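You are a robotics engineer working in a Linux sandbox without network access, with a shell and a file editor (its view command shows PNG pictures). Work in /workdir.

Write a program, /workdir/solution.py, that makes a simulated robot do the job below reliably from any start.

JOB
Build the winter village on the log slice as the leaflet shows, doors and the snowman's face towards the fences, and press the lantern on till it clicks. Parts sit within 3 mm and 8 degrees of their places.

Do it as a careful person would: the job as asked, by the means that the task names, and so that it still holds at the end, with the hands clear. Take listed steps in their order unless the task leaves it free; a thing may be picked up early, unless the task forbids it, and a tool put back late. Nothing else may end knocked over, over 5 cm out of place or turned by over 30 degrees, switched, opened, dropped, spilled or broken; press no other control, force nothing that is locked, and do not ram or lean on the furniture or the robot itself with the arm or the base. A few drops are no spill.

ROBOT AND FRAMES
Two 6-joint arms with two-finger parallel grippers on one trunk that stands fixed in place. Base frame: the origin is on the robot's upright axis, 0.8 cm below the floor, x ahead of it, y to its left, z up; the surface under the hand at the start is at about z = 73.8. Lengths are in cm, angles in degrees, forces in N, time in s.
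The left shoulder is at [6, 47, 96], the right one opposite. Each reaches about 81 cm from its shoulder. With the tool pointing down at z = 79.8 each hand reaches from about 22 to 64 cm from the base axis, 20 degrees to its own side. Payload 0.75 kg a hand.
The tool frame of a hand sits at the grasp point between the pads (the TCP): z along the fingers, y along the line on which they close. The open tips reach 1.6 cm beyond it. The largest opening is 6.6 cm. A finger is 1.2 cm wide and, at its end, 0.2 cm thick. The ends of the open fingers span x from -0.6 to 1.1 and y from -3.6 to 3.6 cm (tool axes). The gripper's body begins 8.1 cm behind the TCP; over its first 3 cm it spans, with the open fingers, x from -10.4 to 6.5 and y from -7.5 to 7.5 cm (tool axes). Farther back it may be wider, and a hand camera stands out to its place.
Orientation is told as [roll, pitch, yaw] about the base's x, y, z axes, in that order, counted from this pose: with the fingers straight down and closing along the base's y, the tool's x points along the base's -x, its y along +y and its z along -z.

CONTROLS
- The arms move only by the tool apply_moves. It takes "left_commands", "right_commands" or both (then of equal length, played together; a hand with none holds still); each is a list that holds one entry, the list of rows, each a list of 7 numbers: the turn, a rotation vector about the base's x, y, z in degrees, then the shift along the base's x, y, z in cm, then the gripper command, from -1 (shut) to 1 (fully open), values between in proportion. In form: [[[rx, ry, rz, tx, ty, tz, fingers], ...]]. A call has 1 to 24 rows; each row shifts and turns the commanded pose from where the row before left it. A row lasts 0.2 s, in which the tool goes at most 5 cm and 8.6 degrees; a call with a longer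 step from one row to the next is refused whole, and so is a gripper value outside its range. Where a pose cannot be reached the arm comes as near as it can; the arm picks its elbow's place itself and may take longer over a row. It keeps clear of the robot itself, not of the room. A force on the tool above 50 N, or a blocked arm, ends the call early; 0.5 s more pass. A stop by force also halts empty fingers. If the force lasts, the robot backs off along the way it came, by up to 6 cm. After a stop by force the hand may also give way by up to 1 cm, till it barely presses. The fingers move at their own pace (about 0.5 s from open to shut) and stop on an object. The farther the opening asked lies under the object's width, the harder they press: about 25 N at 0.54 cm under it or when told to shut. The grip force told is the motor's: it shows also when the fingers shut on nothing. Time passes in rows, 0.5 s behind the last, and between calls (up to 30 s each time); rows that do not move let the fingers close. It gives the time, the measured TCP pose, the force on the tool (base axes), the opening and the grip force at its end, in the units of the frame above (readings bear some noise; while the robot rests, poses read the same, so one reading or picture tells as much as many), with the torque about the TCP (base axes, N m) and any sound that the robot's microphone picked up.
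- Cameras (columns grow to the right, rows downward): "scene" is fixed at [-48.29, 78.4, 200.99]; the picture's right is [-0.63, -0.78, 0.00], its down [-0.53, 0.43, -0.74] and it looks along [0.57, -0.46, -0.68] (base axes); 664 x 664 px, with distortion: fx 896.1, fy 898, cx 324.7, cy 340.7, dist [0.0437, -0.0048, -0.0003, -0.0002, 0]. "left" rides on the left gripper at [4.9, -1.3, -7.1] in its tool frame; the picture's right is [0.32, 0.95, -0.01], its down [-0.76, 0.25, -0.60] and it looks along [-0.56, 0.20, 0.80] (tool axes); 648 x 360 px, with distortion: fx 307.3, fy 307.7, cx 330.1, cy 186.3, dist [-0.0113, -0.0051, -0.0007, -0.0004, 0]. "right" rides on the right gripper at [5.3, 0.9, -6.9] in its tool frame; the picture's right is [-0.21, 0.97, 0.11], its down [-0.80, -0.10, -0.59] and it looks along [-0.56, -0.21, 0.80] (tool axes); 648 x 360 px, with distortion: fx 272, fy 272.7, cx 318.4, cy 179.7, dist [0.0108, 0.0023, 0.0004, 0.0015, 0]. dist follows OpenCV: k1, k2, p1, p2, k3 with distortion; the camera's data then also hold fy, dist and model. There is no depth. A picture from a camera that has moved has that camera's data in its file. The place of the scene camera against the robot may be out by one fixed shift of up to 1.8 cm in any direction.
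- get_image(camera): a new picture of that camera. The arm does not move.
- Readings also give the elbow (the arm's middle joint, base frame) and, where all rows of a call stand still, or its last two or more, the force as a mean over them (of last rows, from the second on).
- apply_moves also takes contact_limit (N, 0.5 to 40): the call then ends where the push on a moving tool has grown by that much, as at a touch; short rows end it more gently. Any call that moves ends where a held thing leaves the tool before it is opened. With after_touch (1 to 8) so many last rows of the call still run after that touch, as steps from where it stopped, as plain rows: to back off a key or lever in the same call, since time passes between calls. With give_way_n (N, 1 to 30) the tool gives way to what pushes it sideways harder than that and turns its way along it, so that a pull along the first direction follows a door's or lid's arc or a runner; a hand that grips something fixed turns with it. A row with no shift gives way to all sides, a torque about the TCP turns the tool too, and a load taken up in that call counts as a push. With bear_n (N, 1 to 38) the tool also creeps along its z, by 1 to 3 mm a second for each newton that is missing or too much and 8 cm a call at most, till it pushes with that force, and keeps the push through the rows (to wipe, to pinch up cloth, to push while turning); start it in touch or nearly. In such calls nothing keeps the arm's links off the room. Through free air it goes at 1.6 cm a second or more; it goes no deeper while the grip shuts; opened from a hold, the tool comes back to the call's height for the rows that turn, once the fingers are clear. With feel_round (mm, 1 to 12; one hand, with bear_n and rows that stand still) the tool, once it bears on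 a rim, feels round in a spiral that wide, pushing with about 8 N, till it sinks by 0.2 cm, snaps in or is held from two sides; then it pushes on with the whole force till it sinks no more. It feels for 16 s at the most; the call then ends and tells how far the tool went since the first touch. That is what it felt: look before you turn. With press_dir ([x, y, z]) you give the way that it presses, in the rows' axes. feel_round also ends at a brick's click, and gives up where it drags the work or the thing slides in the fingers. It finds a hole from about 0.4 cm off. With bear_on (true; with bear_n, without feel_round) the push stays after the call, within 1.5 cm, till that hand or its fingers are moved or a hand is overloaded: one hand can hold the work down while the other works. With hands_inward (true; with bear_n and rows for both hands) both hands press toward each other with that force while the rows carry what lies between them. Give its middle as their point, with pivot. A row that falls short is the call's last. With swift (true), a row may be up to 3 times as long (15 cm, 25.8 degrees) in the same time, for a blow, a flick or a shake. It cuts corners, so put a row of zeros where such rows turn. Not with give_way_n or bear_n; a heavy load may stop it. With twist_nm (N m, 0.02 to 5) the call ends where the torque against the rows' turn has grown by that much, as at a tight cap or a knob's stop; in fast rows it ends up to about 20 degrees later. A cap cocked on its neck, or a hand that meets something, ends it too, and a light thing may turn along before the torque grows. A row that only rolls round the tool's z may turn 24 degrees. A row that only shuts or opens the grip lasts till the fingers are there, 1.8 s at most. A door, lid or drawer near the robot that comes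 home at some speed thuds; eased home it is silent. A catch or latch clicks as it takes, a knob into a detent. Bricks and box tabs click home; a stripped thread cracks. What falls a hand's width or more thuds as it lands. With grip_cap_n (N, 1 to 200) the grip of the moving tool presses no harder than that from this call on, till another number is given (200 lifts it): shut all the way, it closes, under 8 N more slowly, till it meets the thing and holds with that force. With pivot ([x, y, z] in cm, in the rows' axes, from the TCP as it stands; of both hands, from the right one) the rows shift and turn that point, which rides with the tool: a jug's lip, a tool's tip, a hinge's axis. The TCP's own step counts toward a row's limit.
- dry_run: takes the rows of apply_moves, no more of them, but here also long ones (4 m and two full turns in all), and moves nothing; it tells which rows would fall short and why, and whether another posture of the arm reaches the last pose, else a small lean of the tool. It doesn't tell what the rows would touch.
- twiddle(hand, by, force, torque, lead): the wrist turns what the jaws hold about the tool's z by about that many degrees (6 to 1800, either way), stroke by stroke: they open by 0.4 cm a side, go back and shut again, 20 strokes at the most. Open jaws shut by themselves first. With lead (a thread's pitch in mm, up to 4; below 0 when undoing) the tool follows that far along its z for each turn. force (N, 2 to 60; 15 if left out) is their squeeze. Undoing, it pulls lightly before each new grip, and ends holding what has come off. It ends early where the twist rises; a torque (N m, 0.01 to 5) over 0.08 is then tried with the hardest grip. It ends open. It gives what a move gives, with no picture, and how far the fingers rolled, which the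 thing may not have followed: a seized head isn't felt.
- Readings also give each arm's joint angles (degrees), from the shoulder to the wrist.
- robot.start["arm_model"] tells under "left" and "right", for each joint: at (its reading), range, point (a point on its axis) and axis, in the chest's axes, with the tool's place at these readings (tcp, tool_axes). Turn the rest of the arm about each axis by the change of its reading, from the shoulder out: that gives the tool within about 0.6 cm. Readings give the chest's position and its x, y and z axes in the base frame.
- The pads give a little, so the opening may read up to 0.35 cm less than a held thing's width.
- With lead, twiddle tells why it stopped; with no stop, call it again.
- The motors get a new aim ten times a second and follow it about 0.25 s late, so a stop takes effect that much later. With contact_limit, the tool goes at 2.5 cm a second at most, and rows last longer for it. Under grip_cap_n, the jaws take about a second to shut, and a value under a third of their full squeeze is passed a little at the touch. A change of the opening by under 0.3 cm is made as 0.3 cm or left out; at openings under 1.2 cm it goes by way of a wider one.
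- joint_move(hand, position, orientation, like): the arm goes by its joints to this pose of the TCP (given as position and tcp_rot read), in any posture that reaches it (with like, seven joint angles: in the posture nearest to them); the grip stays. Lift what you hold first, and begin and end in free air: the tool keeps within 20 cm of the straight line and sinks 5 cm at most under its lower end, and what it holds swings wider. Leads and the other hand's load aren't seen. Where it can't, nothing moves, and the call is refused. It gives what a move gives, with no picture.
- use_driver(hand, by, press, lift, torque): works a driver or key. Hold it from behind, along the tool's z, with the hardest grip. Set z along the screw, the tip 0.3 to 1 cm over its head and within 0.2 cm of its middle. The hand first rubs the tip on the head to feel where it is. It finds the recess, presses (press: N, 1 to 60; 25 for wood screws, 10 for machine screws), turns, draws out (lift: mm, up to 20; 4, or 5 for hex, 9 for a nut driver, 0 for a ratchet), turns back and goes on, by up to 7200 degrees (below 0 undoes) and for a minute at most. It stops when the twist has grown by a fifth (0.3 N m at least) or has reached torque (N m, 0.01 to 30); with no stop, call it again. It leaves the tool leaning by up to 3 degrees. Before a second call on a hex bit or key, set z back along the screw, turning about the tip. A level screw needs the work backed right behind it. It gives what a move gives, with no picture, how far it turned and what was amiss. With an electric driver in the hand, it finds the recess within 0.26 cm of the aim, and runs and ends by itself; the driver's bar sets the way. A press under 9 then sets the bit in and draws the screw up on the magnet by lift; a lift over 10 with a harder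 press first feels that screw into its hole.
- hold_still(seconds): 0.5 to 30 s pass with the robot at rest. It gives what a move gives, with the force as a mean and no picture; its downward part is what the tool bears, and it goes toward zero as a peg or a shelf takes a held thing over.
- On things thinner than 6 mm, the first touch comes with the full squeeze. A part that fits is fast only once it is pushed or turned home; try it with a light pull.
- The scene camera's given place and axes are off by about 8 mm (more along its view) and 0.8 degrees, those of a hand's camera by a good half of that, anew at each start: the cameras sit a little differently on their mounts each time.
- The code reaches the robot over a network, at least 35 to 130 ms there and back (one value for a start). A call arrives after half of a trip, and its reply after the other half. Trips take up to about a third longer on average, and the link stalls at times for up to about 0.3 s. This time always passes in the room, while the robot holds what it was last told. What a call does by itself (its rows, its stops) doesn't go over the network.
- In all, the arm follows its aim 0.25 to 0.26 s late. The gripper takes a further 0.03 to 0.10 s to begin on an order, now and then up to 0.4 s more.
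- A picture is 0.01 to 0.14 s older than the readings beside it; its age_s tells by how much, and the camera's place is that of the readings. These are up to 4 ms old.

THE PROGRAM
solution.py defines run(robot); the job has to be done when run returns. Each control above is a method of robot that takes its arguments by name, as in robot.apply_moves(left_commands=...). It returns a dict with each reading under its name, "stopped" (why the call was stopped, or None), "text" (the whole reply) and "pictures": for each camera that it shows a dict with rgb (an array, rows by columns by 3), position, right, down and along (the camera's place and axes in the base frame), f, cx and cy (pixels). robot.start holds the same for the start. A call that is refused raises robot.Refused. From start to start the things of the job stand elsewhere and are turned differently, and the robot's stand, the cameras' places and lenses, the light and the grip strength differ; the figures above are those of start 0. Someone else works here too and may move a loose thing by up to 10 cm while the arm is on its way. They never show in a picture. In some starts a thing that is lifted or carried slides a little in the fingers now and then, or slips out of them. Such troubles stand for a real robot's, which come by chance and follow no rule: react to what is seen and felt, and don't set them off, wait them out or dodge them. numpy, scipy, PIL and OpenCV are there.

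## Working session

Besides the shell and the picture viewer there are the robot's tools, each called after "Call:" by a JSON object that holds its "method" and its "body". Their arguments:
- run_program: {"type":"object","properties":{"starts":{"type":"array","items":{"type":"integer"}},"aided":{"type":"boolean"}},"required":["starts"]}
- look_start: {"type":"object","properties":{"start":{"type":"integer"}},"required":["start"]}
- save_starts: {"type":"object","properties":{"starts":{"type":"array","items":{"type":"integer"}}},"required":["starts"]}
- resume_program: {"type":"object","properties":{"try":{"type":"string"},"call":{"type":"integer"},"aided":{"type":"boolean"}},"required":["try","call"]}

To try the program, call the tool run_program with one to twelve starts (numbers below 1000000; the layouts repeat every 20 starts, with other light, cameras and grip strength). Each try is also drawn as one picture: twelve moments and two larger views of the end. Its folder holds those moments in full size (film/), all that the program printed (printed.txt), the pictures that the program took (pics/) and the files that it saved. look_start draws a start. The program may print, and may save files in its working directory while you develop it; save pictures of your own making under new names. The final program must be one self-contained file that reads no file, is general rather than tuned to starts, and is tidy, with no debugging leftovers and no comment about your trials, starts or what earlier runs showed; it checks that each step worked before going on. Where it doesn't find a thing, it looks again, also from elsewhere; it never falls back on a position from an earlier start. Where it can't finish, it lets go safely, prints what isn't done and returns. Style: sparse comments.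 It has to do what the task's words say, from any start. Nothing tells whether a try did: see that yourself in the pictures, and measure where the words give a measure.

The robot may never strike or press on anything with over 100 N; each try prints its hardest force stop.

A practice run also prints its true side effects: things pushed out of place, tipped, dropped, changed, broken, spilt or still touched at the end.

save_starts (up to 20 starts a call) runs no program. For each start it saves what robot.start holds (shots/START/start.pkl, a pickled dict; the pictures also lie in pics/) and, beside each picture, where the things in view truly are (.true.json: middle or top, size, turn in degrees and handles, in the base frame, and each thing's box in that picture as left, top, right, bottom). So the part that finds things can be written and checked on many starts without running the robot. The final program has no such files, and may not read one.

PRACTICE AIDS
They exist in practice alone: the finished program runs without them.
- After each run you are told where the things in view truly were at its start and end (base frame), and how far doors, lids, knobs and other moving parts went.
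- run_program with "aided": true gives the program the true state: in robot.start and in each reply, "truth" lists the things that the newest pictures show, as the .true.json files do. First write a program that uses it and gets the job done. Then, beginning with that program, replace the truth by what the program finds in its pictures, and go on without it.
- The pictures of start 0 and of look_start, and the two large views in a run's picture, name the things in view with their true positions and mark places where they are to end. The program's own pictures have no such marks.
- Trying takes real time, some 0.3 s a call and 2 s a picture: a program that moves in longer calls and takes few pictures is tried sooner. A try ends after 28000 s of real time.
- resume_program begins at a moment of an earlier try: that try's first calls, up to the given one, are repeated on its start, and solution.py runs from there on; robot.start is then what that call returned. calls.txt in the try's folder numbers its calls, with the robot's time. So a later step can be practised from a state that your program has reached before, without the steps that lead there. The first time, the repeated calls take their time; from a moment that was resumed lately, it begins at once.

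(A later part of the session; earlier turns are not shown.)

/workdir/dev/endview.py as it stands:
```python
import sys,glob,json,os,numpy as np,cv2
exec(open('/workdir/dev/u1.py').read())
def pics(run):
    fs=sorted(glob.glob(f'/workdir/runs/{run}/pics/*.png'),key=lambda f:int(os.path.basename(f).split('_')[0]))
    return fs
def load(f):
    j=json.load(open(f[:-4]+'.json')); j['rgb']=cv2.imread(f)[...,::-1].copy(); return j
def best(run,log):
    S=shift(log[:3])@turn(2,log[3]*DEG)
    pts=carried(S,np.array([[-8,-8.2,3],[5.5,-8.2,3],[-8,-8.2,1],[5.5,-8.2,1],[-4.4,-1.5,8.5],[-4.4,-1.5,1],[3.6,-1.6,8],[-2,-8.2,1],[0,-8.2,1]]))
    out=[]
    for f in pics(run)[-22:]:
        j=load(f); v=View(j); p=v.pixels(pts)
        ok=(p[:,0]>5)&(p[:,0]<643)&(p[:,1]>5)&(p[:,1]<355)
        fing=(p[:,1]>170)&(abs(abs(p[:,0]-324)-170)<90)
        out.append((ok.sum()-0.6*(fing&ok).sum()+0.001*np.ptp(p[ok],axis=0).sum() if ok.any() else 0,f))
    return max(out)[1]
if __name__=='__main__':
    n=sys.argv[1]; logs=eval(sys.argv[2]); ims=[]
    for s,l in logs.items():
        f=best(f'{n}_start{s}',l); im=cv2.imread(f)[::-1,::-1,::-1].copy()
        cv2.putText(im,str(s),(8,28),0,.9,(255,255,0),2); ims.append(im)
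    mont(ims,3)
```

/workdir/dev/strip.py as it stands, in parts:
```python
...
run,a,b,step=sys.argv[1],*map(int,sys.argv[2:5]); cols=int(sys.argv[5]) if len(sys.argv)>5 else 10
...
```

Call:
{"method": "run_program", "body": {"starts": [178,179,180,181,182,184,185,186,188,192,193,195]}}

```text
start 178: the program ran to its end; ended at 1296 s after 762 calls; force stops 0; side effects: none; picture: runs/025_start178/film.png
truly, at the start (base frame, cm): log slice middle [45.6, 8.9, 75.8], turned -70.0 degrees; white church middle [57.7, 30.3, 77.2], turned 87.0 degrees; white tower middle [33.6, 38.3, 79.2], turned 152.0 degrees; red cottage middle [58.2, -12.4, 76.9], turned 135.0 degrees; blue church roof middle [47.6, 30.2, 76.1], turned 43.0 degrees; brown cottage roof middle [50.5, -14.6, 76.1], turned 74.0 degrees; blue spire middle [45.0, 40.9, 77.1], turned -158.0 degrees; tall green fir middle [38.3, 41.6, 79.0], turned -82.0 degrees; tall green fir middle [60.2, -22.5, 79.0], turned 76.0 degrees; small teal spruce middle [53.9, -23.8, 78.0], turned -120.0 degrees; small teal spruce middle [57.5, 40.5, 78.0], turned -50.0 degrees; snowman body middle [42.6, -26.0, 77.0], turned 168.0 degrees; snowman head middle [43.5, -20.0, 76.2], turned 41.0 degrees; top hat middle [38.4, -26.9, 75.5], turned -40.0 degrees; lamp post middle [40.1, 32.2, 77.1], turned -67.0 degrees; short picket fence middle [31.7, 31.0, 76.7], turned 124.0 degrees
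truly, at the end (base frame, cm): log slice middle [43.0, 11.1, 75.8], turned -75.0 degrees; white church middle [49.0, 12.3, 78.8], turned -75.0 degrees; white tower middle [47.9, 16.5, 80.8], turned -76.0 degrees; red cottage middle [46.2, 1.1, 78.5], turned -75.0 degrees; blue church roof middle [49.0, 12.2, 82.1], turned -75.0 degrees; brown cottage roof middle [46.2, 1.1, 81.5], turned 105.0 degrees; blue spire middle [47.9, 16.5, 87.1], turned 156.0 degrees; tall green fir middle [44.3, 22.3, 80.6], turned 25.0 degrees; tall green fir middle [52.0, 5.4, 80.6], turned 7.0 degrees; small teal spruce middle [39.6, -0.3, 79.6], turned 19.0 degrees; snowman body middle [42.2, 7.3, 78.6], turned 32.0 degrees; snowman head middle [41.8, 7.2, 81.7], turned -77.0 degrees; top hat middle [42.2, 7.3, 83.5], turned -83.0 degrees; lamp post middle [40.4, 15.1, 79.5], turned -149.0 degrees; short picket fence middle [33.9, 13.9, 78.3], turned -75.0 degrees; short picket fence middle [35.8, 6.4, 78.3], turned -75.0 degrees

start 179: the program ran to its end; ended at 1323 s after 792 calls; force stops 0; side effects: none; picture: runs/025_start179/film.png
truly, at the start (base frame, cm): log slice middle [49.9, 3.2, 76.3], turned -99.0 degrees; white church middle [62.9, 26.2, 77.6], turned -2.0 degrees; white tower middle [60.7, 35.5, 79.7], turned 154.0 degrees; red cottage middle [61.7, -19.0, 77.3], turned 134.0 degrees; blue church roof middle [52.5, 26.8, 76.6], turned -54.0 degrees; brown cottage roof middle [52.1, -18.9, 76.6], turned -37.0 degrees; blue spire middle [53.8, 37.4, 77.6], turned -177.0 degrees; tall green fir middle [46.3, 35.4, 79.5], turned 162.0 degrees; tall green fir middle [62.0, -27.9, 79.5], turned -110.0 degrees; small teal spruce middle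 [34.5, 38.5, 78.5], turned 4.0 degrees; small teal spruce middle [53.1, -27.0, 78.5], turned -51.0 degrees; snowman body middle [48.0, -29.3, 77.4], turned -11.0 degrees; snowman head middle [47.0, -20.7, 76.6], turned 94.0 degrees; top hat middle [37.5, -31.6, 76.0], turned -126.0 degrees; lamp post middle [45.0, 29.4, 77.6], turned -126.0 degrees; short picket fence middle [36.7, 27.3, 77.2], turned -46.0 degrees
truly, at the end (base frame, cm): log slice middle [46.6, 6.0, 76.3], turned -91.0 degrees; white church middle [52.6, 5.5, 79.2], turned -92.0 degrees; white tower middle [52.7, 9.8, 81.3], turned -91.0 degrees; red cottage middle [46.8, -4.5, 78.9], turned -91.0 degrees; blue church roof middle [52.6, 5.4, 82.6], turned 89.0 degrees; brown cottage roof middle [46.8, -4.5, 82.0], turned -92.0 degrees; blue spire middle [52.7, 9.8, 87.6], turned 56.0 degrees; tall green fir middle [50.9, 16.4, 81.1], turned -106.0 degrees; tall green fir middle [53.6, -2.0, 81.1], turned -146.0 degrees; small teal spruce middle [43.9, 18.2, 80.1], turned -131.0 degrees; small teal spruce middle [40.2, -4.0, 80.1], turned 150.0 degrees; snowman body middle [44.7, 2.5, 79.0], turned -5.0 degrees; snowman head middle [44.3, 2.6, 82.2], turned -92.0 degrees; top hat middle [44.7, 2.5, 83.9], turned -171.0 degrees; lamp post middle [45.2, 10.5, 80.0], turned 180.0 degrees; short picket fence middle [38.5, 11.2, 78.8], turned 89.0 degrees

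start 180: the program ran to its end; ended at 1108 s after 709 calls; force stops 0; side effects: none; picture: runs/025_start180/film.png
truly, at the start (base frame, cm): log slice middle [45.0, 4.1, 76.2], turned -90.0 degrees; white church middle [52.8, 28.5, 77.6], turned -97.0 degrees; white tower middle [26.9, 35.1, 79.6], turned 19.0 degrees; red cottage middle [61.3, -14.9, 77.3], turned 89.0 degrees; blue church roof middle [45.4, 26.7, 76.5], turned -110.0 degrees; brown cottage roof middle [52.2, -19.9, 76.5], turned 169.0 degrees; blue spire middle [40.5, 36.0, 77.5], turned -153.0 degrees; tall green fir middle [34.6, 34.2, 79.4], turned -120.0 degrees; tall green fir middle [62.6, -25.9, 79.4], turned -157.0 degrees; small teal spruce middle [48.4, 41.0, 78.4], turned 91.0 degrees; small teal spruce middle [55.8, -27.1, 78.4], turned -3.0 degrees; snowman body middle [46.1, -28.8, 77.4], turned -55.0 degrees; snowman head middle [45.1, -22.5, 76.6], turned 110.0 degrees; top hat middle [41.1, -34.2, 75.9], turned -105.0 degrees; lamp post middle [35.8, 26.8, 77.5], turned -38.0 degrees; short picket fence middle [30.8, 21.2, 77.1], turned -75.0 degrees
truly, at the end (base frame, cm): log slice middle [45.8, 3.5, 76.2], turned -90.0 degrees; white church middle [51.8, 3.1, 79.2], turned -90.0 degrees; white tower middle [51.8, 7.5, 81.2], turned -90.0 degrees; red cottage middle [46.4, -6.9, 78.9], turned -90.0 degrees; blue church roof middle [51.8, 3.1, 82.5], turned 90.0 degrees; brown cottage roof middle [46.4, -6.9, 81.9], turned -90.0 degrees; blue spire middle [51.8, 7.5, 87.5], turned -57.0 degrees; tall green fir middle [49.8, 14.0, 81.0], turned 132.0 degrees; tall green fir middle [53.1, -4.2, 81.0], turned -130.0 degrees; small teal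 spruce middle [42.8, 15.7, 80.0], turned 172.0 degrees; small teal spruce middle [39.7, -6.7, 80.0], turned -31.0 degrees; snowman body middle [44.0, 0.0, 79.0], turned -54.0 degrees; snowman head middle [43.7, 0.0, 82.1], turned -90.0 degrees; top hat middle [44.1, 0.0, 83.9], turned -179.0 degrees; lamp post middle [44.3, 8.1, 79.9], turned -72.0 degrees; short picket fence middle [37.6, 8.5, 78.7], turned 90.0 degrees

start 181: the program ran to its end; ended at 1304 s after 757 calls; force stops 0; side effects: none; picture: runs/025_start181/film.png
truly, at the start (base frame, cm): log slice middle [46.9, 3.2, 75.1], turned -73.0 degrees; white church middle [57.0, 24.7, 76.5], turned 92.0 degrees; white tower middle [33.9, 33.1, 78.5], turned -171.0 degrees; red cottage middle [57.7, -21.8, 76.2], turned 171.0 degrees; blue church roof middle [47.6, 23.8, 75.4], turned 166.0 degrees; brown cottage roof middle [49.8, -19.5, 75.4], turned -176.0 degrees; blue spire middle [50.3, -32.0, 76.4], turned 59.0 degrees; tall green fir middle [39.9, 34.5, 78.3], turned -14.0 degrees; tall green fir middle [58.6, -30.6, 78.3], turned -104.0 degrees; small teal spruce middle [52.1, 35.3, 77.3], turned -117.0 degrees; small teal spruce middle [45.7, 35.1, 77.3], turned 98.0 degrees; snowman body middle [41.7, -33.2, 76.3], turned -174.0 degrees; snowman head middle [43.6, -24.9, 75.5], turned 142.0 degrees; top hat middle [35.9, -33.8, 74.8], turned 27.0 degrees; lamp post middle [27.4, 41.9, 76.0], turned -152.0 degrees; short picket fence middle [34.4, 22.8, 76.0], turned -77.0 degrees
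truly, at the end (base frame, cm): log slice middle [43.2, 3.2, 75.1], turned -80.0 degrees; white church middle [49.2, 3.9, 78.1], turned -80.0 degrees; white tower middle [48.5, 8.2, 80.1], turned -80.0 degrees; red cottage middle [45.6, -7.0, 77.8], turned -80.0 degrees; blue church roof middle [49.2, 3.9, 81.4], turned -80.0 degrees; brown cottage roof middle [45.6, -7.1, 80.8], turned -80.0 degrees; blue spire middle [48.5, 8.2, 86.4], turned 9.0 degrees; tall green fir middle [45.4, 14.3, 79.9], turned 104.0 degrees; tall green fir middle [51.7, -3.2, 79.9], turned -8.0 degrees; small teal spruce middle [38.2, 14.7, 78.9], turned -14.0 degrees; small teal spruce middle [38.9, -7.9, 78.9], turned -149.0 degrees; snowman body middle [42.1, -0.5, 77.9], turned 42.0 degrees; snowman head middle [41.7, -0.6, 81.0], turned -80.0 degrees; top hat middle [42.1, -0.5, 82.8], turned -38.0 degrees; lamp post middle [41.0, 7.4, 78.8], turned 65.0 degrees; short picket fence middle [34.4, 6.8, 77.6], turned -80.0 degrees

start 182: the program ran to its end; ended at 1188 s after 736 calls; force stops 0; side effects: none; picture: runs/025_start182/film.png
truly, at the start (base frame, cm): log slice middle [44.1, 12.2, 75.2], turned -86.0 degrees; white church middle [58.2, 31.2, 76.6], turned 6.0 degrees; white tower middle [34.9, 41.7, 78.6], turned -20.0 degrees; red cottage middle [54.3, -15.0, 76.3], turned -120.0 degrees; blue church roof middle [48.5, 34.1, 75.5], turned -50.0 degrees; brown cottage roof middle [45.5, -16.1, 75.5], turned 76.0 degrees; blue spire middle [45.7, -25.4, 76.5], turned -5.0 degrees; tall green fir middle [39.3, 44.5, 78.4], turned -158.0 degrees; tall green fir middle [54.8, -23.5, 78.4], turned 104.0 degrees; small teal spruce middle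 [58.8, 40.4, 77.4], turned -131.0 degrees; small teal spruce middle [48.5, 44.2, 77.4], turned -6.0 degrees; snowman body middle [38.8, -21.2, 76.4], turned -92.0 degrees; snowman head middle [36.5, -15.6, 75.6], turned -55.0 degrees; top hat middle [32.1, -21.3, 74.9], turned 74.0 degrees; lamp post middle [40.8, 34.8, 76.5], turned 46.0 degrees; short picket fence middle [33.0, 33.8, 76.1], turned 150.0 degrees
truly, at the end (base frame, cm): log slice middle [44.5, 11.8, 75.2], turned -86.0 degrees; white church middle [50.5, 11.8, 78.2], turned -86.0 degrees; white tower middle [50.1, 16.2, 80.2], turned -85.0 degrees; red cottage middle [45.8, 1.4, 77.9], turned -86.0 degrees; blue church roof middle [50.5, 11.8, 81.5], turned -85.0 degrees; brown cottage roof middle [45.8, 1.4, 80.9], turned 94.0 degrees; blue spire middle [50.2, 16.2, 86.5], turned 159.0 degrees; tall green fir middle [47.7, 22.6, 80.0], turned -100.0 degrees; tall green fir middle [52.3, 4.6, 80.0], turned -176.0 degrees; small teal spruce middle [40.5, 23.7, 79.0], turned -59.0 degrees; small teal spruce middle [39.1, 1.1, 79.0], turned 44.0 degrees; snowman body middle [42.9, 8.1, 78.0], turned -62.0 degrees; snowman head middle [42.6, 8.1, 81.1], turned -86.0 degrees; top hat middle [43.0, 8.2, 82.9], turned 1.0 degrees; lamp post middle [42.6, 16.1, 78.9], turned -4.0 degrees; short picket fence middle [35.9, 16.1, 77.7], turned -86.0 degrees

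start 184: the program ran to its end; ended at 1173 s after 729 calls; force stops 0; side effects: none; picture: runs/025_start184/film.png
truly, at the start (base frame, cm): log slice middle [51.6, 2.9, 76.3], turned -100.0 degrees; white church middle [62.1, 26.0, 77.6], turned -103.0 degrees; white tower middle [37.6, 37.7, 79.7], turned -50.0 degrees; red cottage middle [60.6, -19.5, 77.3], turned 151.0 degrees; blue church roof middle [55.6, 26.4, 76.6], turned 71.0 degrees; brown cottage roof middle [53.2, -19.6, 76.6], turned -106.0 degrees; blue spire middle [54.7, 40.0, 77.6], turned -180.0 degrees; tall green fir middle [45.0, 40.1, 79.4], turned 66.0 degrees; tall green fir middle [60.1, -27.3, 79.4], turned -105.0 degrees; small teal spruce middle [62.5, 37.0, 78.4], turned 31.0 degrees; small teal spruce middle [53.6, -27.5, 78.4], turned -43.0 degrees; snowman body middle [46.9, -29.7, 77.4], turned -177.0 degrees; snowman head middle [47.8, -20.3, 76.6], turned -76.0 degrees; top hat middle [36.6, -29.9, 76.0], turned 78.0 degrees; lamp post middle [46.2, 29.8, 77.6], turned 62.0 degrees; short picket fence middle [36.7, 27.1, 77.2], turned 72.0 degrees
truly, at the end (base frame, cm): log slice middle [50.0, 6.6, 76.3], turned -97.0 degrees; white church middle [55.9, 5.5, 79.2], turned -97.0 degrees; white tower middle [56.5, 9.9, 81.3], turned -97.0 degrees; red cottage middle [49.2, -3.9, 78.9], turned -97.0 degrees; blue church roof middle [55.9, 5.5, 82.6], turned 83.0 degrees; brown cottage roof middle [49.2, -3.9, 82.0], turned -97.0 degrees; blue spire middle [56.5, 9.9, 87.6], turned -88.0 degrees; tall green fir middle [55.3, 16.6, 81.0], turned 66.0 degrees; tall green fir middle [56.2, -2.0, 81.0], turned -78.0 degrees; small teal spruce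 middle [48.5, 19.1, 80.0], turned 32.0 degrees; small teal spruce middle [42.6, -2.8, 80.0], turned 22.0 degrees; snowman body middle [47.8, 3.4, 79.0], turned 147.0 degrees; snowman head middle [47.4, 3.4, 82.1], turned -97.0 degrees; top hat middle [47.8, 3.4, 83.9], turned 35.0 degrees; lamp post middle [49.1, 11.2, 80.0], turned 49.0 degrees; short picket fence middle [42.5, 12.5, 78.8], turned 83.0 degrees

start 185: the program ran to its end; ended at 1257 s after 758 calls; force stops 0; side effects: none; picture: runs/025_start185/film.png
truly, at the start (base frame, cm): log slice middle [49.9, 8.7, 75.9], turned -103.0 degrees; white church middle [62.9, 26.8, 77.3], turned -4.0 degrees; white tower middle [43.3, -26.1, 79.3], turned 15.0 degrees; red cottage middle [55.0, -14.7, 77.0], turned 18.0 degrees; blue church roof middle [53.7, 29.6, 76.2], turned 69.0 degrees; brown cottage roof middle [46.2, -19.3, 76.2], turned -154.0 degrees; blue spire middle [57.3, 39.3, 77.2], turned 48.0 degrees; tall green fir middle [51.3, 39.1, 79.1], turned -101.0 degrees; tall green fir middle [51.5, -29.8, 79.1], turned 101.0 degrees; small teal spruce middle [43.3, 44.2, 78.1], turned 126.0 degrees; small teal spruce middle [68.2, 36.1, 78.1], turned 18.0 degrees; snowman body middle [38.5, -24.1, 77.1], turned 70.0 degrees; snowman head middle [37.2, -18.2, 76.3], turned -117.0 degrees; top hat middle [27.8, -22.5, 75.6], turned -9.0 degrees; lamp post middle [49.2, 32.5, 77.2], turned -139.0 degrees; short picket fence middle [40.8, 30.1, 76.8], turned 81.0 degrees
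truly, at the end (base frame, cm): log slice middle [46.7, 8.6, 75.9], turned -110.0 degrees; white church middle [52.2, 6.2, 78.9], turned -110.0 degrees; white tower middle [53.8, 10.3, 80.9], turned -110.0 degrees; red cottage middle [43.6, -1.4, 78.6], turned -111.0 degrees; blue church roof middle [52.2, 6.2, 82.2], turned -110.0 degrees; brown cottage roof middle [43.6, -1.3, 81.6], turned 69.0 degrees; blue spire middle [53.8, 10.2, 87.2], turned 176.0 degrees; tall green fir middle [54.2, 17.1, 80.7], turned -55.0 degrees; tall green fir middle [50.8, -1.2, 80.7], turned 63.0 degrees; small teal spruce middle [48.2, 21.1, 79.7], turned -130.0 degrees; small teal spruce middle [37.4, 1.2, 79.7], turned -9.0 degrees; snowman body middle [43.8, 6.0, 78.7], turned -174.0 degrees; snowman head middle [43.5, 6.2, 81.8], turned -112.0 degrees; top hat middle [43.9, 6.1, 83.6], turned -113.0 degrees; lamp post middle [46.9, 13.4, 79.6], turned -179.0 degrees; short picket fence middle [40.8, 16.1, 78.4], turned 70.0 degrees

start 186: the program ran to its end; ended at 1053 s after 653 calls; force stops 1, the hardest at 50 N; side effects: none; picture: runs/025_start186/film.png
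truly, at the start (base frame, cm): log slice middle [45.5, -2.6, 76.2], turned -80.0 degrees; white church middle [60.0, 21.6, 77.5], turned 14.0 degrees; white tower middle [46.1, -33.2, 79.6], turned 174.0 degrees; red cottage middle [56.0, -22.3, 77.2], turned 97.0 degrees; blue church roof middle [50.7, 23.8, 76.5], turned 29.0 degrees; brown cottage roof middle [46.0, -26.1, 76.5], turned 142.0 degrees; blue spire middle [58.6, 32.7, 77.5], turned 0.0 degrees; tall green fir middle [44.5, 30.4, 79.4], turned 110.0 degrees; tall green fir middle [55.6, -37.1, 79.4], turned 26.0 degrees; small teal spruce middle [50.9, 34.8, 78.4], turned 174.0 degrees; small teal spruce middle [38.5, 32.3, 78.4], turned -61.0 degrees; snowman body middle [38.8, -33.2, 77.3], turned -139.0 degrees; snowman head middle [39.1, -25.8, 76.5], turned 84.0 degrees; top hat middle [29.7, -32.4, 75.9], turned 24.0 degrees; lamp post middle [43.4, 24.5, 77.5], turned 158.0 degrees; short picket fence middle [37.7, 21.2, 77.1], turned 77.0 degrees
truly, at the end (base frame, cm): log slice middle [45.8, -2.6, 76.2], turned -79.0 degrees; white church middle [51.8, -1.9, 79.1], turned -79.0 degrees; white tower middle [51.0, 2.4, 81.2], turned -79.0 degrees; red cottage middle [48.2, -12.8, 78.8], turned -79.0 degrees; blue church roof middle [51.8, -1.9, 82.5], turned 101.0 degrees; brown cottage roof middle [48.3, -12.8, 81.9], turned 101.0 degrees; blue spire middle [51.0, 2.4, 87.5], turned 26.0 degrees; tall green fir middle [47.8, 8.5, 81.0], turned 132.0 degrees; tall green fir middle [54.3, -9.0, 81.0], turned -153.0 degrees; small teal spruce middle [41.6, -13.8, 80.0], turned -112.0 degrees; small teal spruce middle [40.6, 8.8, 80.0], turned -22.0 degrees; snowman body middle [44.7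, -6.4, 78.9], turned 82.0 degrees; snowman head middle [44.3, -6.5, 82.1], turned -80.0 degrees; top hat middle [44.7, -6.4, 83.8], turned -84.0 degrees; lamp post middle [43.5, 1.6, 79.9], turned 80.0 degrees; short picket fence middle [36.8, 0.8, 78.7], turned -80.0 degrees

start 188: the program ran to its end; ended at 1322 s after 811 calls; force stops 0; side effects: none; picture: runs/025_start188/film.png
truly, at the start (base frame, cm): log slice middle [39.5, -12.5, 74.8], turned -105.0 degrees; white church middle [54.1, 7.8, 76.1], turned -59.0 degrees; white tower middle [57.4, 21.0, 78.2], turned -111.0 degrees; red cottage middle [48.3, -35.0, 75.8], turned 157.0 degrees; blue church roof middle [48.8, 13.8, 75.1], turned -2.0 degrees; brown cottage roof middle [39.6, -34.1, 75.1], turned 102.0 degrees; blue spire middle [34.5, 25.7, 76.1], turned -61.0 degrees; tall green fir middle [42.6, 24.4, 77.9], turned 8.0 degrees; tall green fir middle [43.9, -44.3, 77.9], turned -40.0 degrees; small teal spruce middle [50.3, 22.5, 76.9], turned -84.0 degrees; small teal spruce middle [35.6, -46.8, 76.9], turned 176.0 degrees; snowman body middle [28.5, -41.2, 75.9], turned -107.0 degrees; snowman head middle [29.1, -35.8, 75.1], turned 147.0 degrees; top hat middle [22.4, -39.3, 74.5], turned 42.0 degrees; lamp post middle [41.5, 14.1, 76.1], turned -16.0 degrees; short picket fence middle [33.7, 14.0, 75.7], turned 84.0 degrees
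truly, at the end (base frame, cm): log slice middle [40.5, -11.9, 74.8], turned -104.0 degrees; white church middle [46.3, -13.7, 77.7], turned -104.0 degrees; white tower middle [47.3, -9.5, 79.8], turned -104.0 degrees; red cottage middle [38.5, -22.2, 77.4], turned -104.0 degrees; blue church roof middle [46.3, -13.7, 81.1], turned -104.0 degrees; brown cottage roof middle [38.6, -22.2, 80.5], turned 76.0 degrees; blue spire middle [47.3, -9.5, 86.1], turned 167.0 degrees; tall green fir middle [46.9, -2.6, 79.5], turned 86.0 degrees; tall green fir middle [45.7, -21.2, 79.5], turned 22.0 degrees; small teal spruce middle [40.5, 0.6, 78.5], turned 20.0 degrees; small teal spruce middle [32.1, -20.3, 78.5], turned 88.0 degrees; snowman body middle [37.9, -14.9, 77.5], turned 83.0 degrees; snowman head middle [37.5, -14.8, 80.6], turned -104.0 degrees; top hat middle [37.9, -14.9, 82.4], turned 148.0 degrees; lamp post middle [40.1, -7.2, 78.5], turned -73.0 degrees; short picket fence middle [33.8, -5.1, 77.3], turned 76.0 degrees

start 192: the program ran to its end; ended at 1172 s after 749 calls; force stops 0; side effects: none; picture: runs/025_start192/film.png
truly, at the start (base frame, cm): log slice middle [45.0, 4.4, 75.7], turned -86.0 degrees; white church middle [59.2, 23.6, 77.1], turned 105.0 degrees; white tower middle [40.6, -32.0, 79.1], turned -107.0 degrees; red cottage middle [52.1, -18.5, 76.8], turned 3.0 degrees; blue church roof middle [50.0, 25.9, 76.0], turned -134.0 degrees; brown cottage roof middle [43.9, -17.6, 76.0], turned 61.0 degrees; blue spire middle [53.9, 35.3, 77.0], turned -37.0 degrees; tall green fir middle [46.2, 36.4, 78.9], turned 160.0 degrees; tall green fir middle [51.0, -30.1, 78.9], turned -27.0 degrees; small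 teal spruce middle [36.8, 37.5, 77.9], turned -104.0 degrees; small teal spruce middle [59.5, 38.2, 77.9], turned 74.0 degrees; snowman body middle [33.8, -26.4, 76.9], turned -85.0 degrees; snowman head middle [35.2, -21.0, 76.1], turned -144.0 degrees; top hat middle [23.9, -27.8, 75.4], turned 99.0 degrees; lamp post middle [43.4, 29.7, 77.0], turned 42.0 degrees; short picket fence middle [37.0, 28.0, 76.6], turned -137.0 degrees
truly, at the end (base frame, cm): log slice middle [45.8, 4.2, 75.7], turned -85.0 degrees; white church middle [51.9, 4.2, 78.7], turned -85.0 degrees; white tower middle [51.5, 8.6, 80.7], turned -85.0 degrees; red cottage middle [47.2, -6.2, 78.4], turned -85.0 degrees; blue church roof middle [51.9, 4.2, 82.0], turned -85.0 degrees; brown cottage roof middle [47.2, -6.2, 81.4], turned -85.0 degrees; blue spire middle [51.5, 8.6, 87.0], turned -125.0 degrees; tall green fir middle [49.0, 14.9, 80.5], turned 175.0 degrees; tall green fir middle [53.6, -3.1, 80.5], turned 153.0 degrees; small teal spruce middle [40.5, -6.5, 79.5], turned -50.0 degrees; small teal spruce middle [41.9, 16.0, 79.5], turned 125.0 degrees; snowman body middle [44.3, 0.5, 78.5], turned 80.0 degrees; snowman head middle [43.9, 0.5, 81.6], turned -85.0 degrees; top hat middle [44.3, 0.5, 83.4], turned -17.0 degrees; lamp post middle [44.0, 8.5, 79.4], turned -57.0 degrees; short picket fence middle [37.3, 8.5, 78.2], turned -86.0 degrees

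start 193: the program ran to its end; ended at 1333 s after 800 calls; force stops 0; side effects: none; picture: runs/025_start193/film.png
truly, at the start (base frame, cm): log slice middle [46.2, -2.4, 76.2], turned -57.0 degrees; white church middle [51.3, 23.8, 77.6], turned 99.0 degrees; white tower middle [56.0, -33.6, 79.6], turned -130.0 degrees; red cottage middle [60.7, -17.2, 77.3], turned 132.0 degrees; blue church roof middle [42.2, 21.6, 76.5], turned -51.0 degrees; brown cottage roof middle [53.1, -25.3, 76.5], turned -94.0 degrees; blue spire middle [24.7, 30.4, 77.5], turned -9.0 degrees; tall green fir middle [30.1, 31.2, 79.4], turned 97.0 degrees; tall green fir middle [64.3, -28.2, 79.4], turned 131.0 degrees; small teal spruce middle [48.3, 32.8, 78.4], turned -18.0 degrees; small teal spruce middle [38.0, 31.9, 78.4], turned 65.0 degrees; snowman body middle [48.0, -31.7, 77.4], turned -116.0 degrees; snowman head middle [44.0, -27.7, 76.6], turned -120.0 degrees; top hat middle [40.9, -34.9, 75.9], turned -146.0 degrees; lamp post middle [33.7, 22.6, 77.5], turned 107.0 degrees; short picket fence middle [26.2, 19.8, 77.1], turned 90.0 degrees
truly, at the end (base frame, cm): log slice middle [46.6, -1.8, 76.2], turned -55.0 degrees; white church middle [51.8, 1.3, 79.2], turned -55.0 degrees; white tower middle [49.3, 4.9, 81.2], turned -55.0 degrees; red cottage middle [53.0, -10.2, 78.9], turned -56.0 degrees; blue church roof middle [51.8, 1.3, 82.5], turned 124.0 degrees; brown cottage roof middle [53.0, -10.2, 81.9], turned -56.0 degrees; blue spire middle [49.3, 4.9, 87.5], turned 100.0 degrees; tall green fir middle [44.0, 9.1, 81.0], turned -143.0 degrees; tall green fir middle [57.0, -4.1, 81.0], turned 150.0 degrees; small teal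 spruce middle [47.2, -13.7, 80.0], turned -98.0 degrees; small teal spruce middle [37.2, 6.5, 80.0], turned 114.0 degrees; snowman body middle [47.1, -5.7, 79.0], turned -132.0 degrees; snowman head middle [46.8, -5.9, 82.1], turned -55.0 degrees; top hat middle [47.1, -5.7, 83.9], turned 28.0 degrees; lamp post middle [42.8, 1.1, 79.9], turned -97.0 degrees; short picket fence middle [41.5, -8.8, 78.7], turned -55.0 degrees

start 195: the program ran to its end; ended at 1309 s after 782 calls; force stops 0; side effects: none; picture: runs/025_start195/film.png
truly, at the start (base frame, cm): log slice middle [47.6, -3.7, 75.8], turned -81.0 degrees; white church middle [60.2, 17.4, 77.1], turned 112.0 degrees; white tower middle [46.2, -38.3, 79.2], turned 91.0 degrees; red cottage middle [53.0, -28.2, 76.8], turned 133.0 degrees; blue church roof middle [51.4, 18.8, 76.1], turned -20.0 degrees; brown cottage roof middle [45.9, -28.3, 76.1], turned 107.0 degrees; blue spire middle [53.5, 24.9, 77.1], turned 163.0 degrees; tall green fir middle [48.5, 27.7, 79.0], turned -60.0 degrees; tall green fir middle [51.3, -40.2, 79.0], turned 168.0 degrees; small teal spruce middle [63.3, 26.4, 78.0], turned 64.0 degrees; small teal spruce middle [38.1, 30.8, 78.0], turned 30.0 degrees; snowman body middle [36.0, -38.7, 76.9], turned 25.0 degrees; snowman head middle [38.1, -30.9, 76.1], turned 74.0 degrees; top hat middle [30.0, -35.0, 75.5], turned 129.0 degrees; lamp post middle [45.5, 19.4, 77.1], turned 71.0 degrees; short picket fence middle [36.8, 16.4, 76.7], turned -70.0 degrees
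truly, at the end (base frame, cm): log slice middle [44.1, -4.3, 75.8], turned -87.0 degrees; white church middle [50.2, -4.4, 78.7], turned -87.0 degrees; white tower middle [50.0, 0.0, 80.8], turned -87.0 degrees; red cottage middle [45.1, -14.7, 78.4], turned -87.0 degrees; blue church roof middle [50.2, -4.4, 82.1], turned -87.0 degrees; brown cottage roof middle [45.1, -14.7, 81.5], turned 93.0 degrees; blue spire middle [50.0, 0.0, 87.1], turned -3.0 degrees; tall green fir middle [47.7, 6.3, 80.6], turned -9.0 degrees; tall green fir middle [51.7, -11.7, 80.6], turned 81.0 degrees; small teal spruce middle [38.4, -14.8, 79.6], turned 78.0 degrees; small teal spruce middle [40.6, 7.7, 79.6], turned 147.0 degrees; snowman body middle [42.5, -7.9, 78.5], turned 66.0 degrees; snowman head middle [42.2, -7.9, 81.7], turned -88.0 degrees; top hat middle [42.5, -7.8, 83.5], turned 147.0 degrees; lamp post middle [42.5, 0.1, 79.5], turned -35.0 degrees; short picket fence middle [35.8, 0.4, 78.3], turned 93.0 degrees
```

```bash
cd /workdir && md5sum solution.py && OMP_NUM_THREADS=1 python3 dev/endview.py 025 "{178:[43,11.1,75.8,-75],179:[46.6,6,76.3,-91],180:[45.8,3.5,76.2,-90],181:[43.2,3.2,75.1,-80],182:[44.5,11.8,75.2,-86],184:[50,6.6,76.3,-97],185:[46.7,8.6,75.9,-110],186:[45.8,-2.6,76.2,-79],188:[40.5,-11.9,74.8,-104],192:[45.8,4.2,75.7,-85],193:[46.6,-1.8,76.2,-55],195:[44.1,-4.3,75.8,-87]}"; ls -la tmp/a.jpg; ls; cat dev/strip.py
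```

```text
25805447635161e3511e4c071d061108  solution.py
-rw-r--r-- 1 agent agent 652425 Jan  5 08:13 tmp/a.jpg
dev
pics
runs
shots
solution.py
start0
tmp
import sys,glob,os,numpy as np,cv2
run,a,b,step=sys.argv[1],*map(int,sys.argv[2:5]); cols=int(sys.argv[5]) if len(sys.argv)>5 else 10
fs=sorted(glob.glob(f'/workdir/runs/{run}/pics/*.png'),key=lambda f:int(os.path.basename(f).split('_')[0]))[3:]
w=1940//cols; h=w*360//648; ims=[]
for i in range(a,min(b,len(fs)),step):
    im=cv2.resize(cv2.imread(fs[i])[::-1,::-1],(w,h),interpolation=cv2.INTER_AREA); cv2.putText(im,str(i),(3,14),0,.5,(0,255,255),1); ims.append(im)
while len(ims)%cols: ims.append(0*ims[0])
cv2.imwrite(sys.argv[6] if len(sys.argv)>6 else '/workdir/tmp/a.jpg',np.vstack([np.hstack(ims[i:i+cols]) for i in range(0,len(ims),cols)]),[cv2.IMWRITE_JPEG_QUALITY,90])
```

View /workdir/tmp/a.jpg

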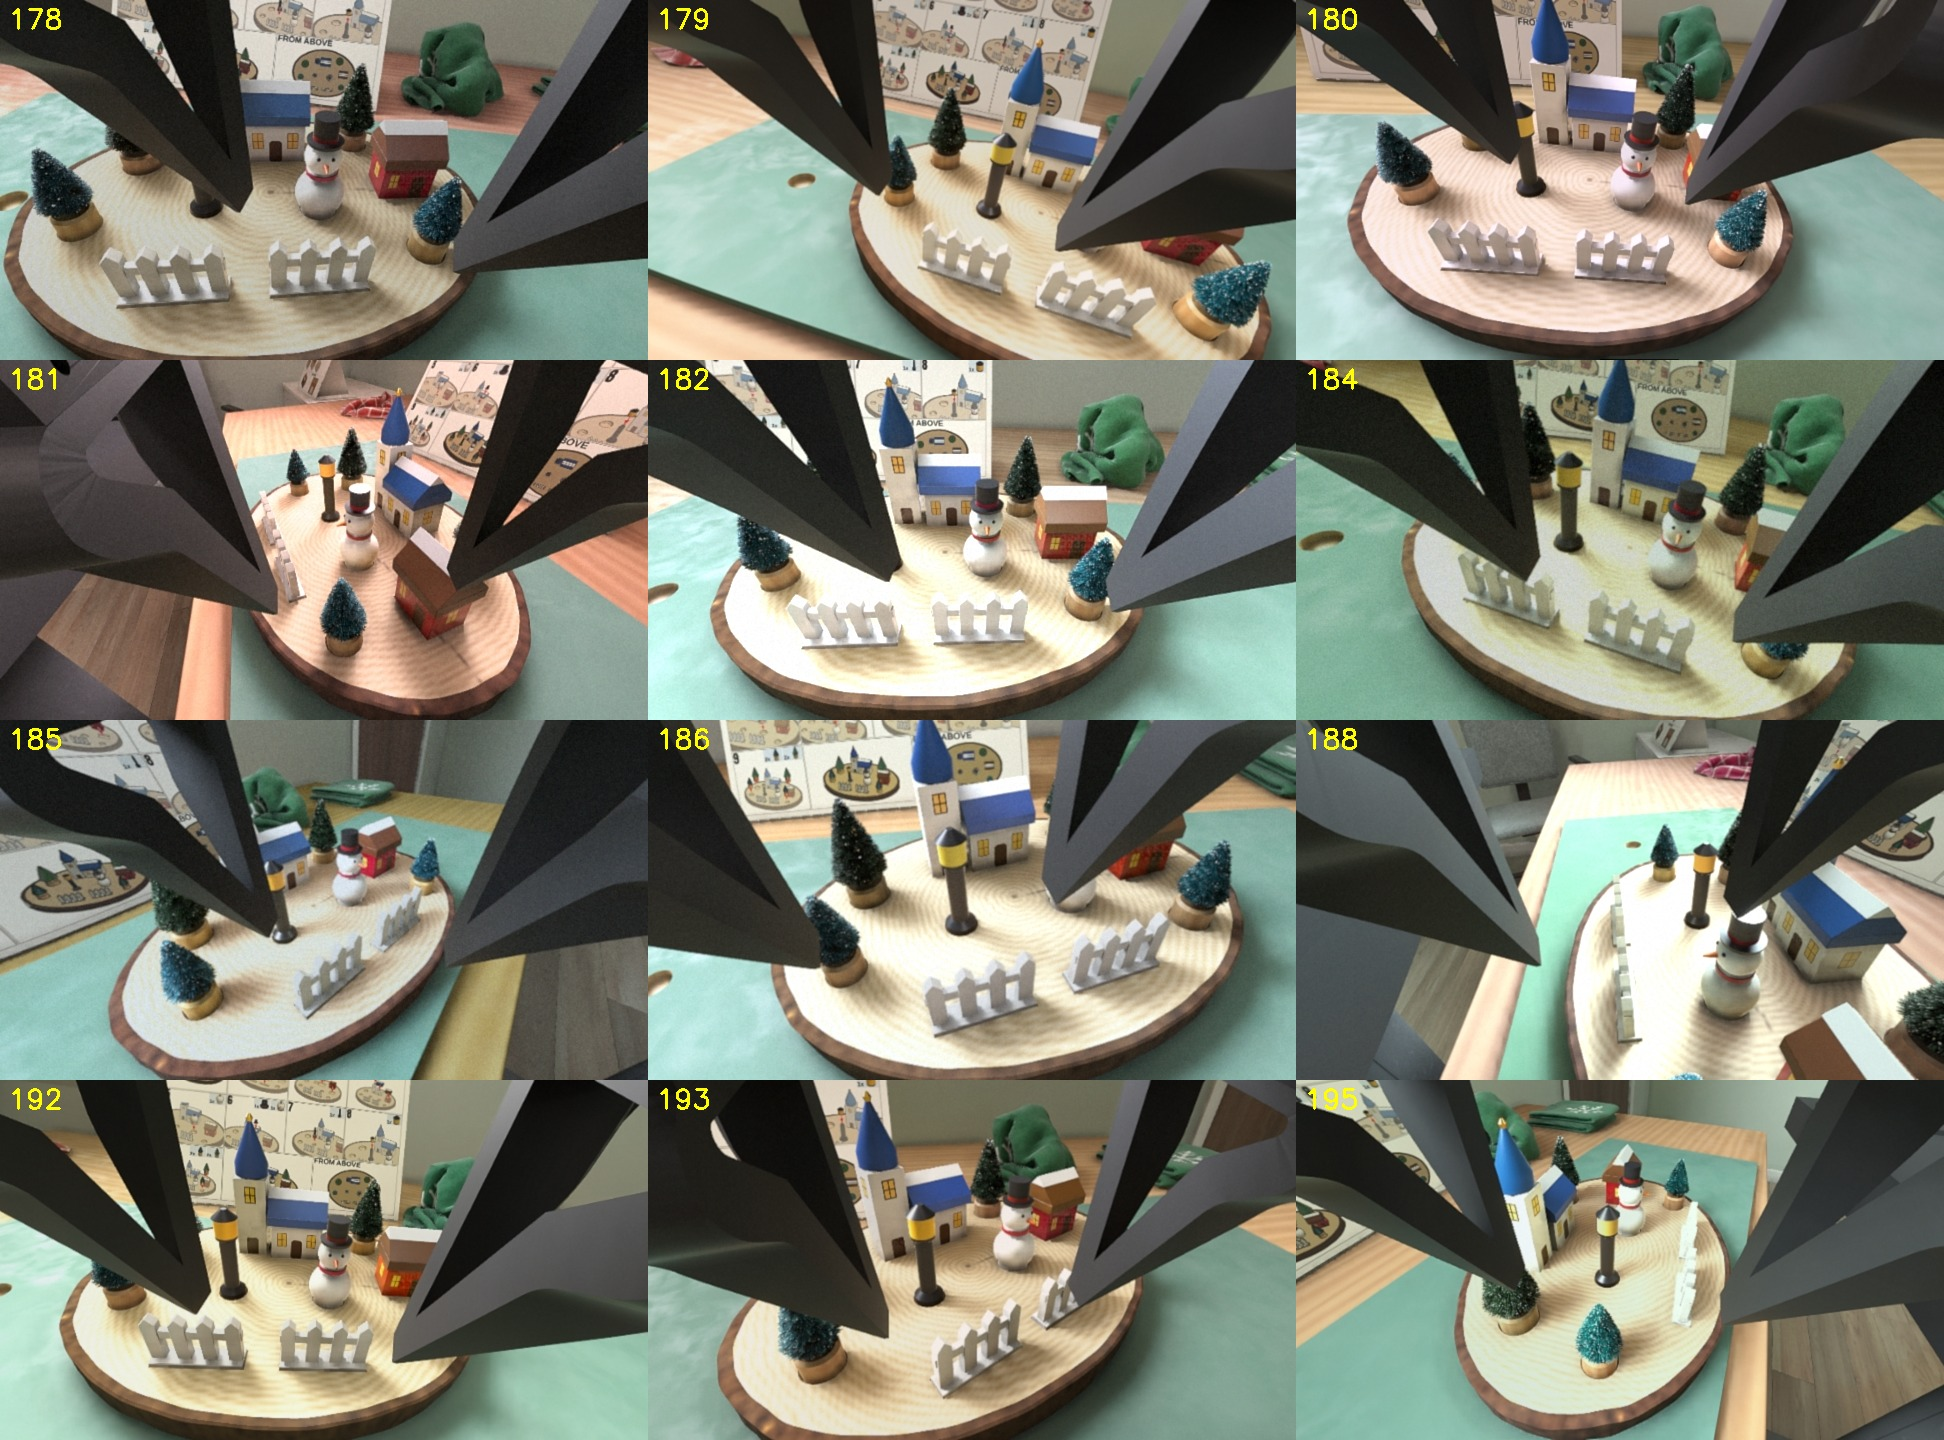

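```bash
cd /workdir && ls runs | tail -15; ls runs/025_start186; for s in 178 179 180 181 182 184 185 186 188 192 193 195; do echo $s $(ls runs/025_start$s/pics/*.png | wc -l) $(wc -l < runs/025_start$s/calls.txt) $(tail -1 runs/025_start$s/calls.txt | cut -c1-100); done; head -20 runs/025_start186/calls.txt | cut -c1-200
```

```text
024_start196
024_start203
024_start209
025_start178
025_start179
025_start180
025_start181
025_start182
025_start184
025_start185
025_start186
025_start188
025_start192
025_start193
025_start195
calls.txt
film
film.png
pics
printed.txt
solution.py
178 303 762 762 1295.7 s apply_moves
179 306 792 792 1322.5 s apply_moves
180 276 709 709 1108.2 s apply_moves
181 295 757 757 1304.5 s apply_moves
182 293 736 736 1188.2 s apply_moves
184 288 729 729 1173.3 s apply_moves
185 292 758 758 1256.7 s apply_moves
186 258 653 653 1053.4 s apply_moves
188 320 811 811 1322.2 s apply_moves
192 301 749 749 1171.9 s apply_moves
193 312 800 800 1333.3 s apply_moves
195 307 782 782 1309.2 s apply_moves
1 4.1 s apply_moves
2 7.0 s apply_moves
3 8.3 s apply_moves
4 8.4 s get_image
5 9.8 s apply_moves
6 9.9 s get_image
7 11.6 s apply_moves
8 11.6 s get_image
9 13.7 s apply_moves
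10 13.8 s get_image
11 18.9 s apply_moves
12 18.9 s get_image
13 20.8 s apply_moves
14 20.9 s get_image
15 25.4 s apply_moves
16 25.4 s get_image
17 28.1 s apply_moves
18 28.1 s get_image
19 31.1 s apply_moves
20 31.1 s get_image
```

```bash
cd /workdir && for s in 178 179 180 181 182 184 185 186 188 192 193 195; do python3 dev/strip.py 025_start$s 30 330 2 12 tmp/s$s.jpg; done; python3 - <<'E'
import glob,os,cv2,numpy as np
rows=[]
for s in (178,182):
    fs=sorted(glob.glob(f'/workdir/runs/025_start{s}/pics/*.png'),key=lambda f:int(os.path.basename(f).split('_')[0]))
    sel=[fs[i] for i in (-1,-2,-3,-4,-14,-28)]
    ims=[cv2.imread(f)[::-1,::-1].copy() for f in sel]
    ims=[cv2.resize(i,(648,360)) for i in ims]
    for i,f in zip(ims,sel): cv2.putText(i,f'{s} {os.path.basename(f)}',(5,20),0,.6,(0,255,255),2)
    rows+= [np.hstack(ims[:3]),np.hstack(ims[3:])]
cv2.imwrite('/workdir/tmp/b.jpg',np.vstack(rows))
E
cat runs/025_start186/printed.txt | head; grep -v -E "apply_moves$|get_image$" runs/025_start186/calls.txt | head -30
```

```text
(no output)
```

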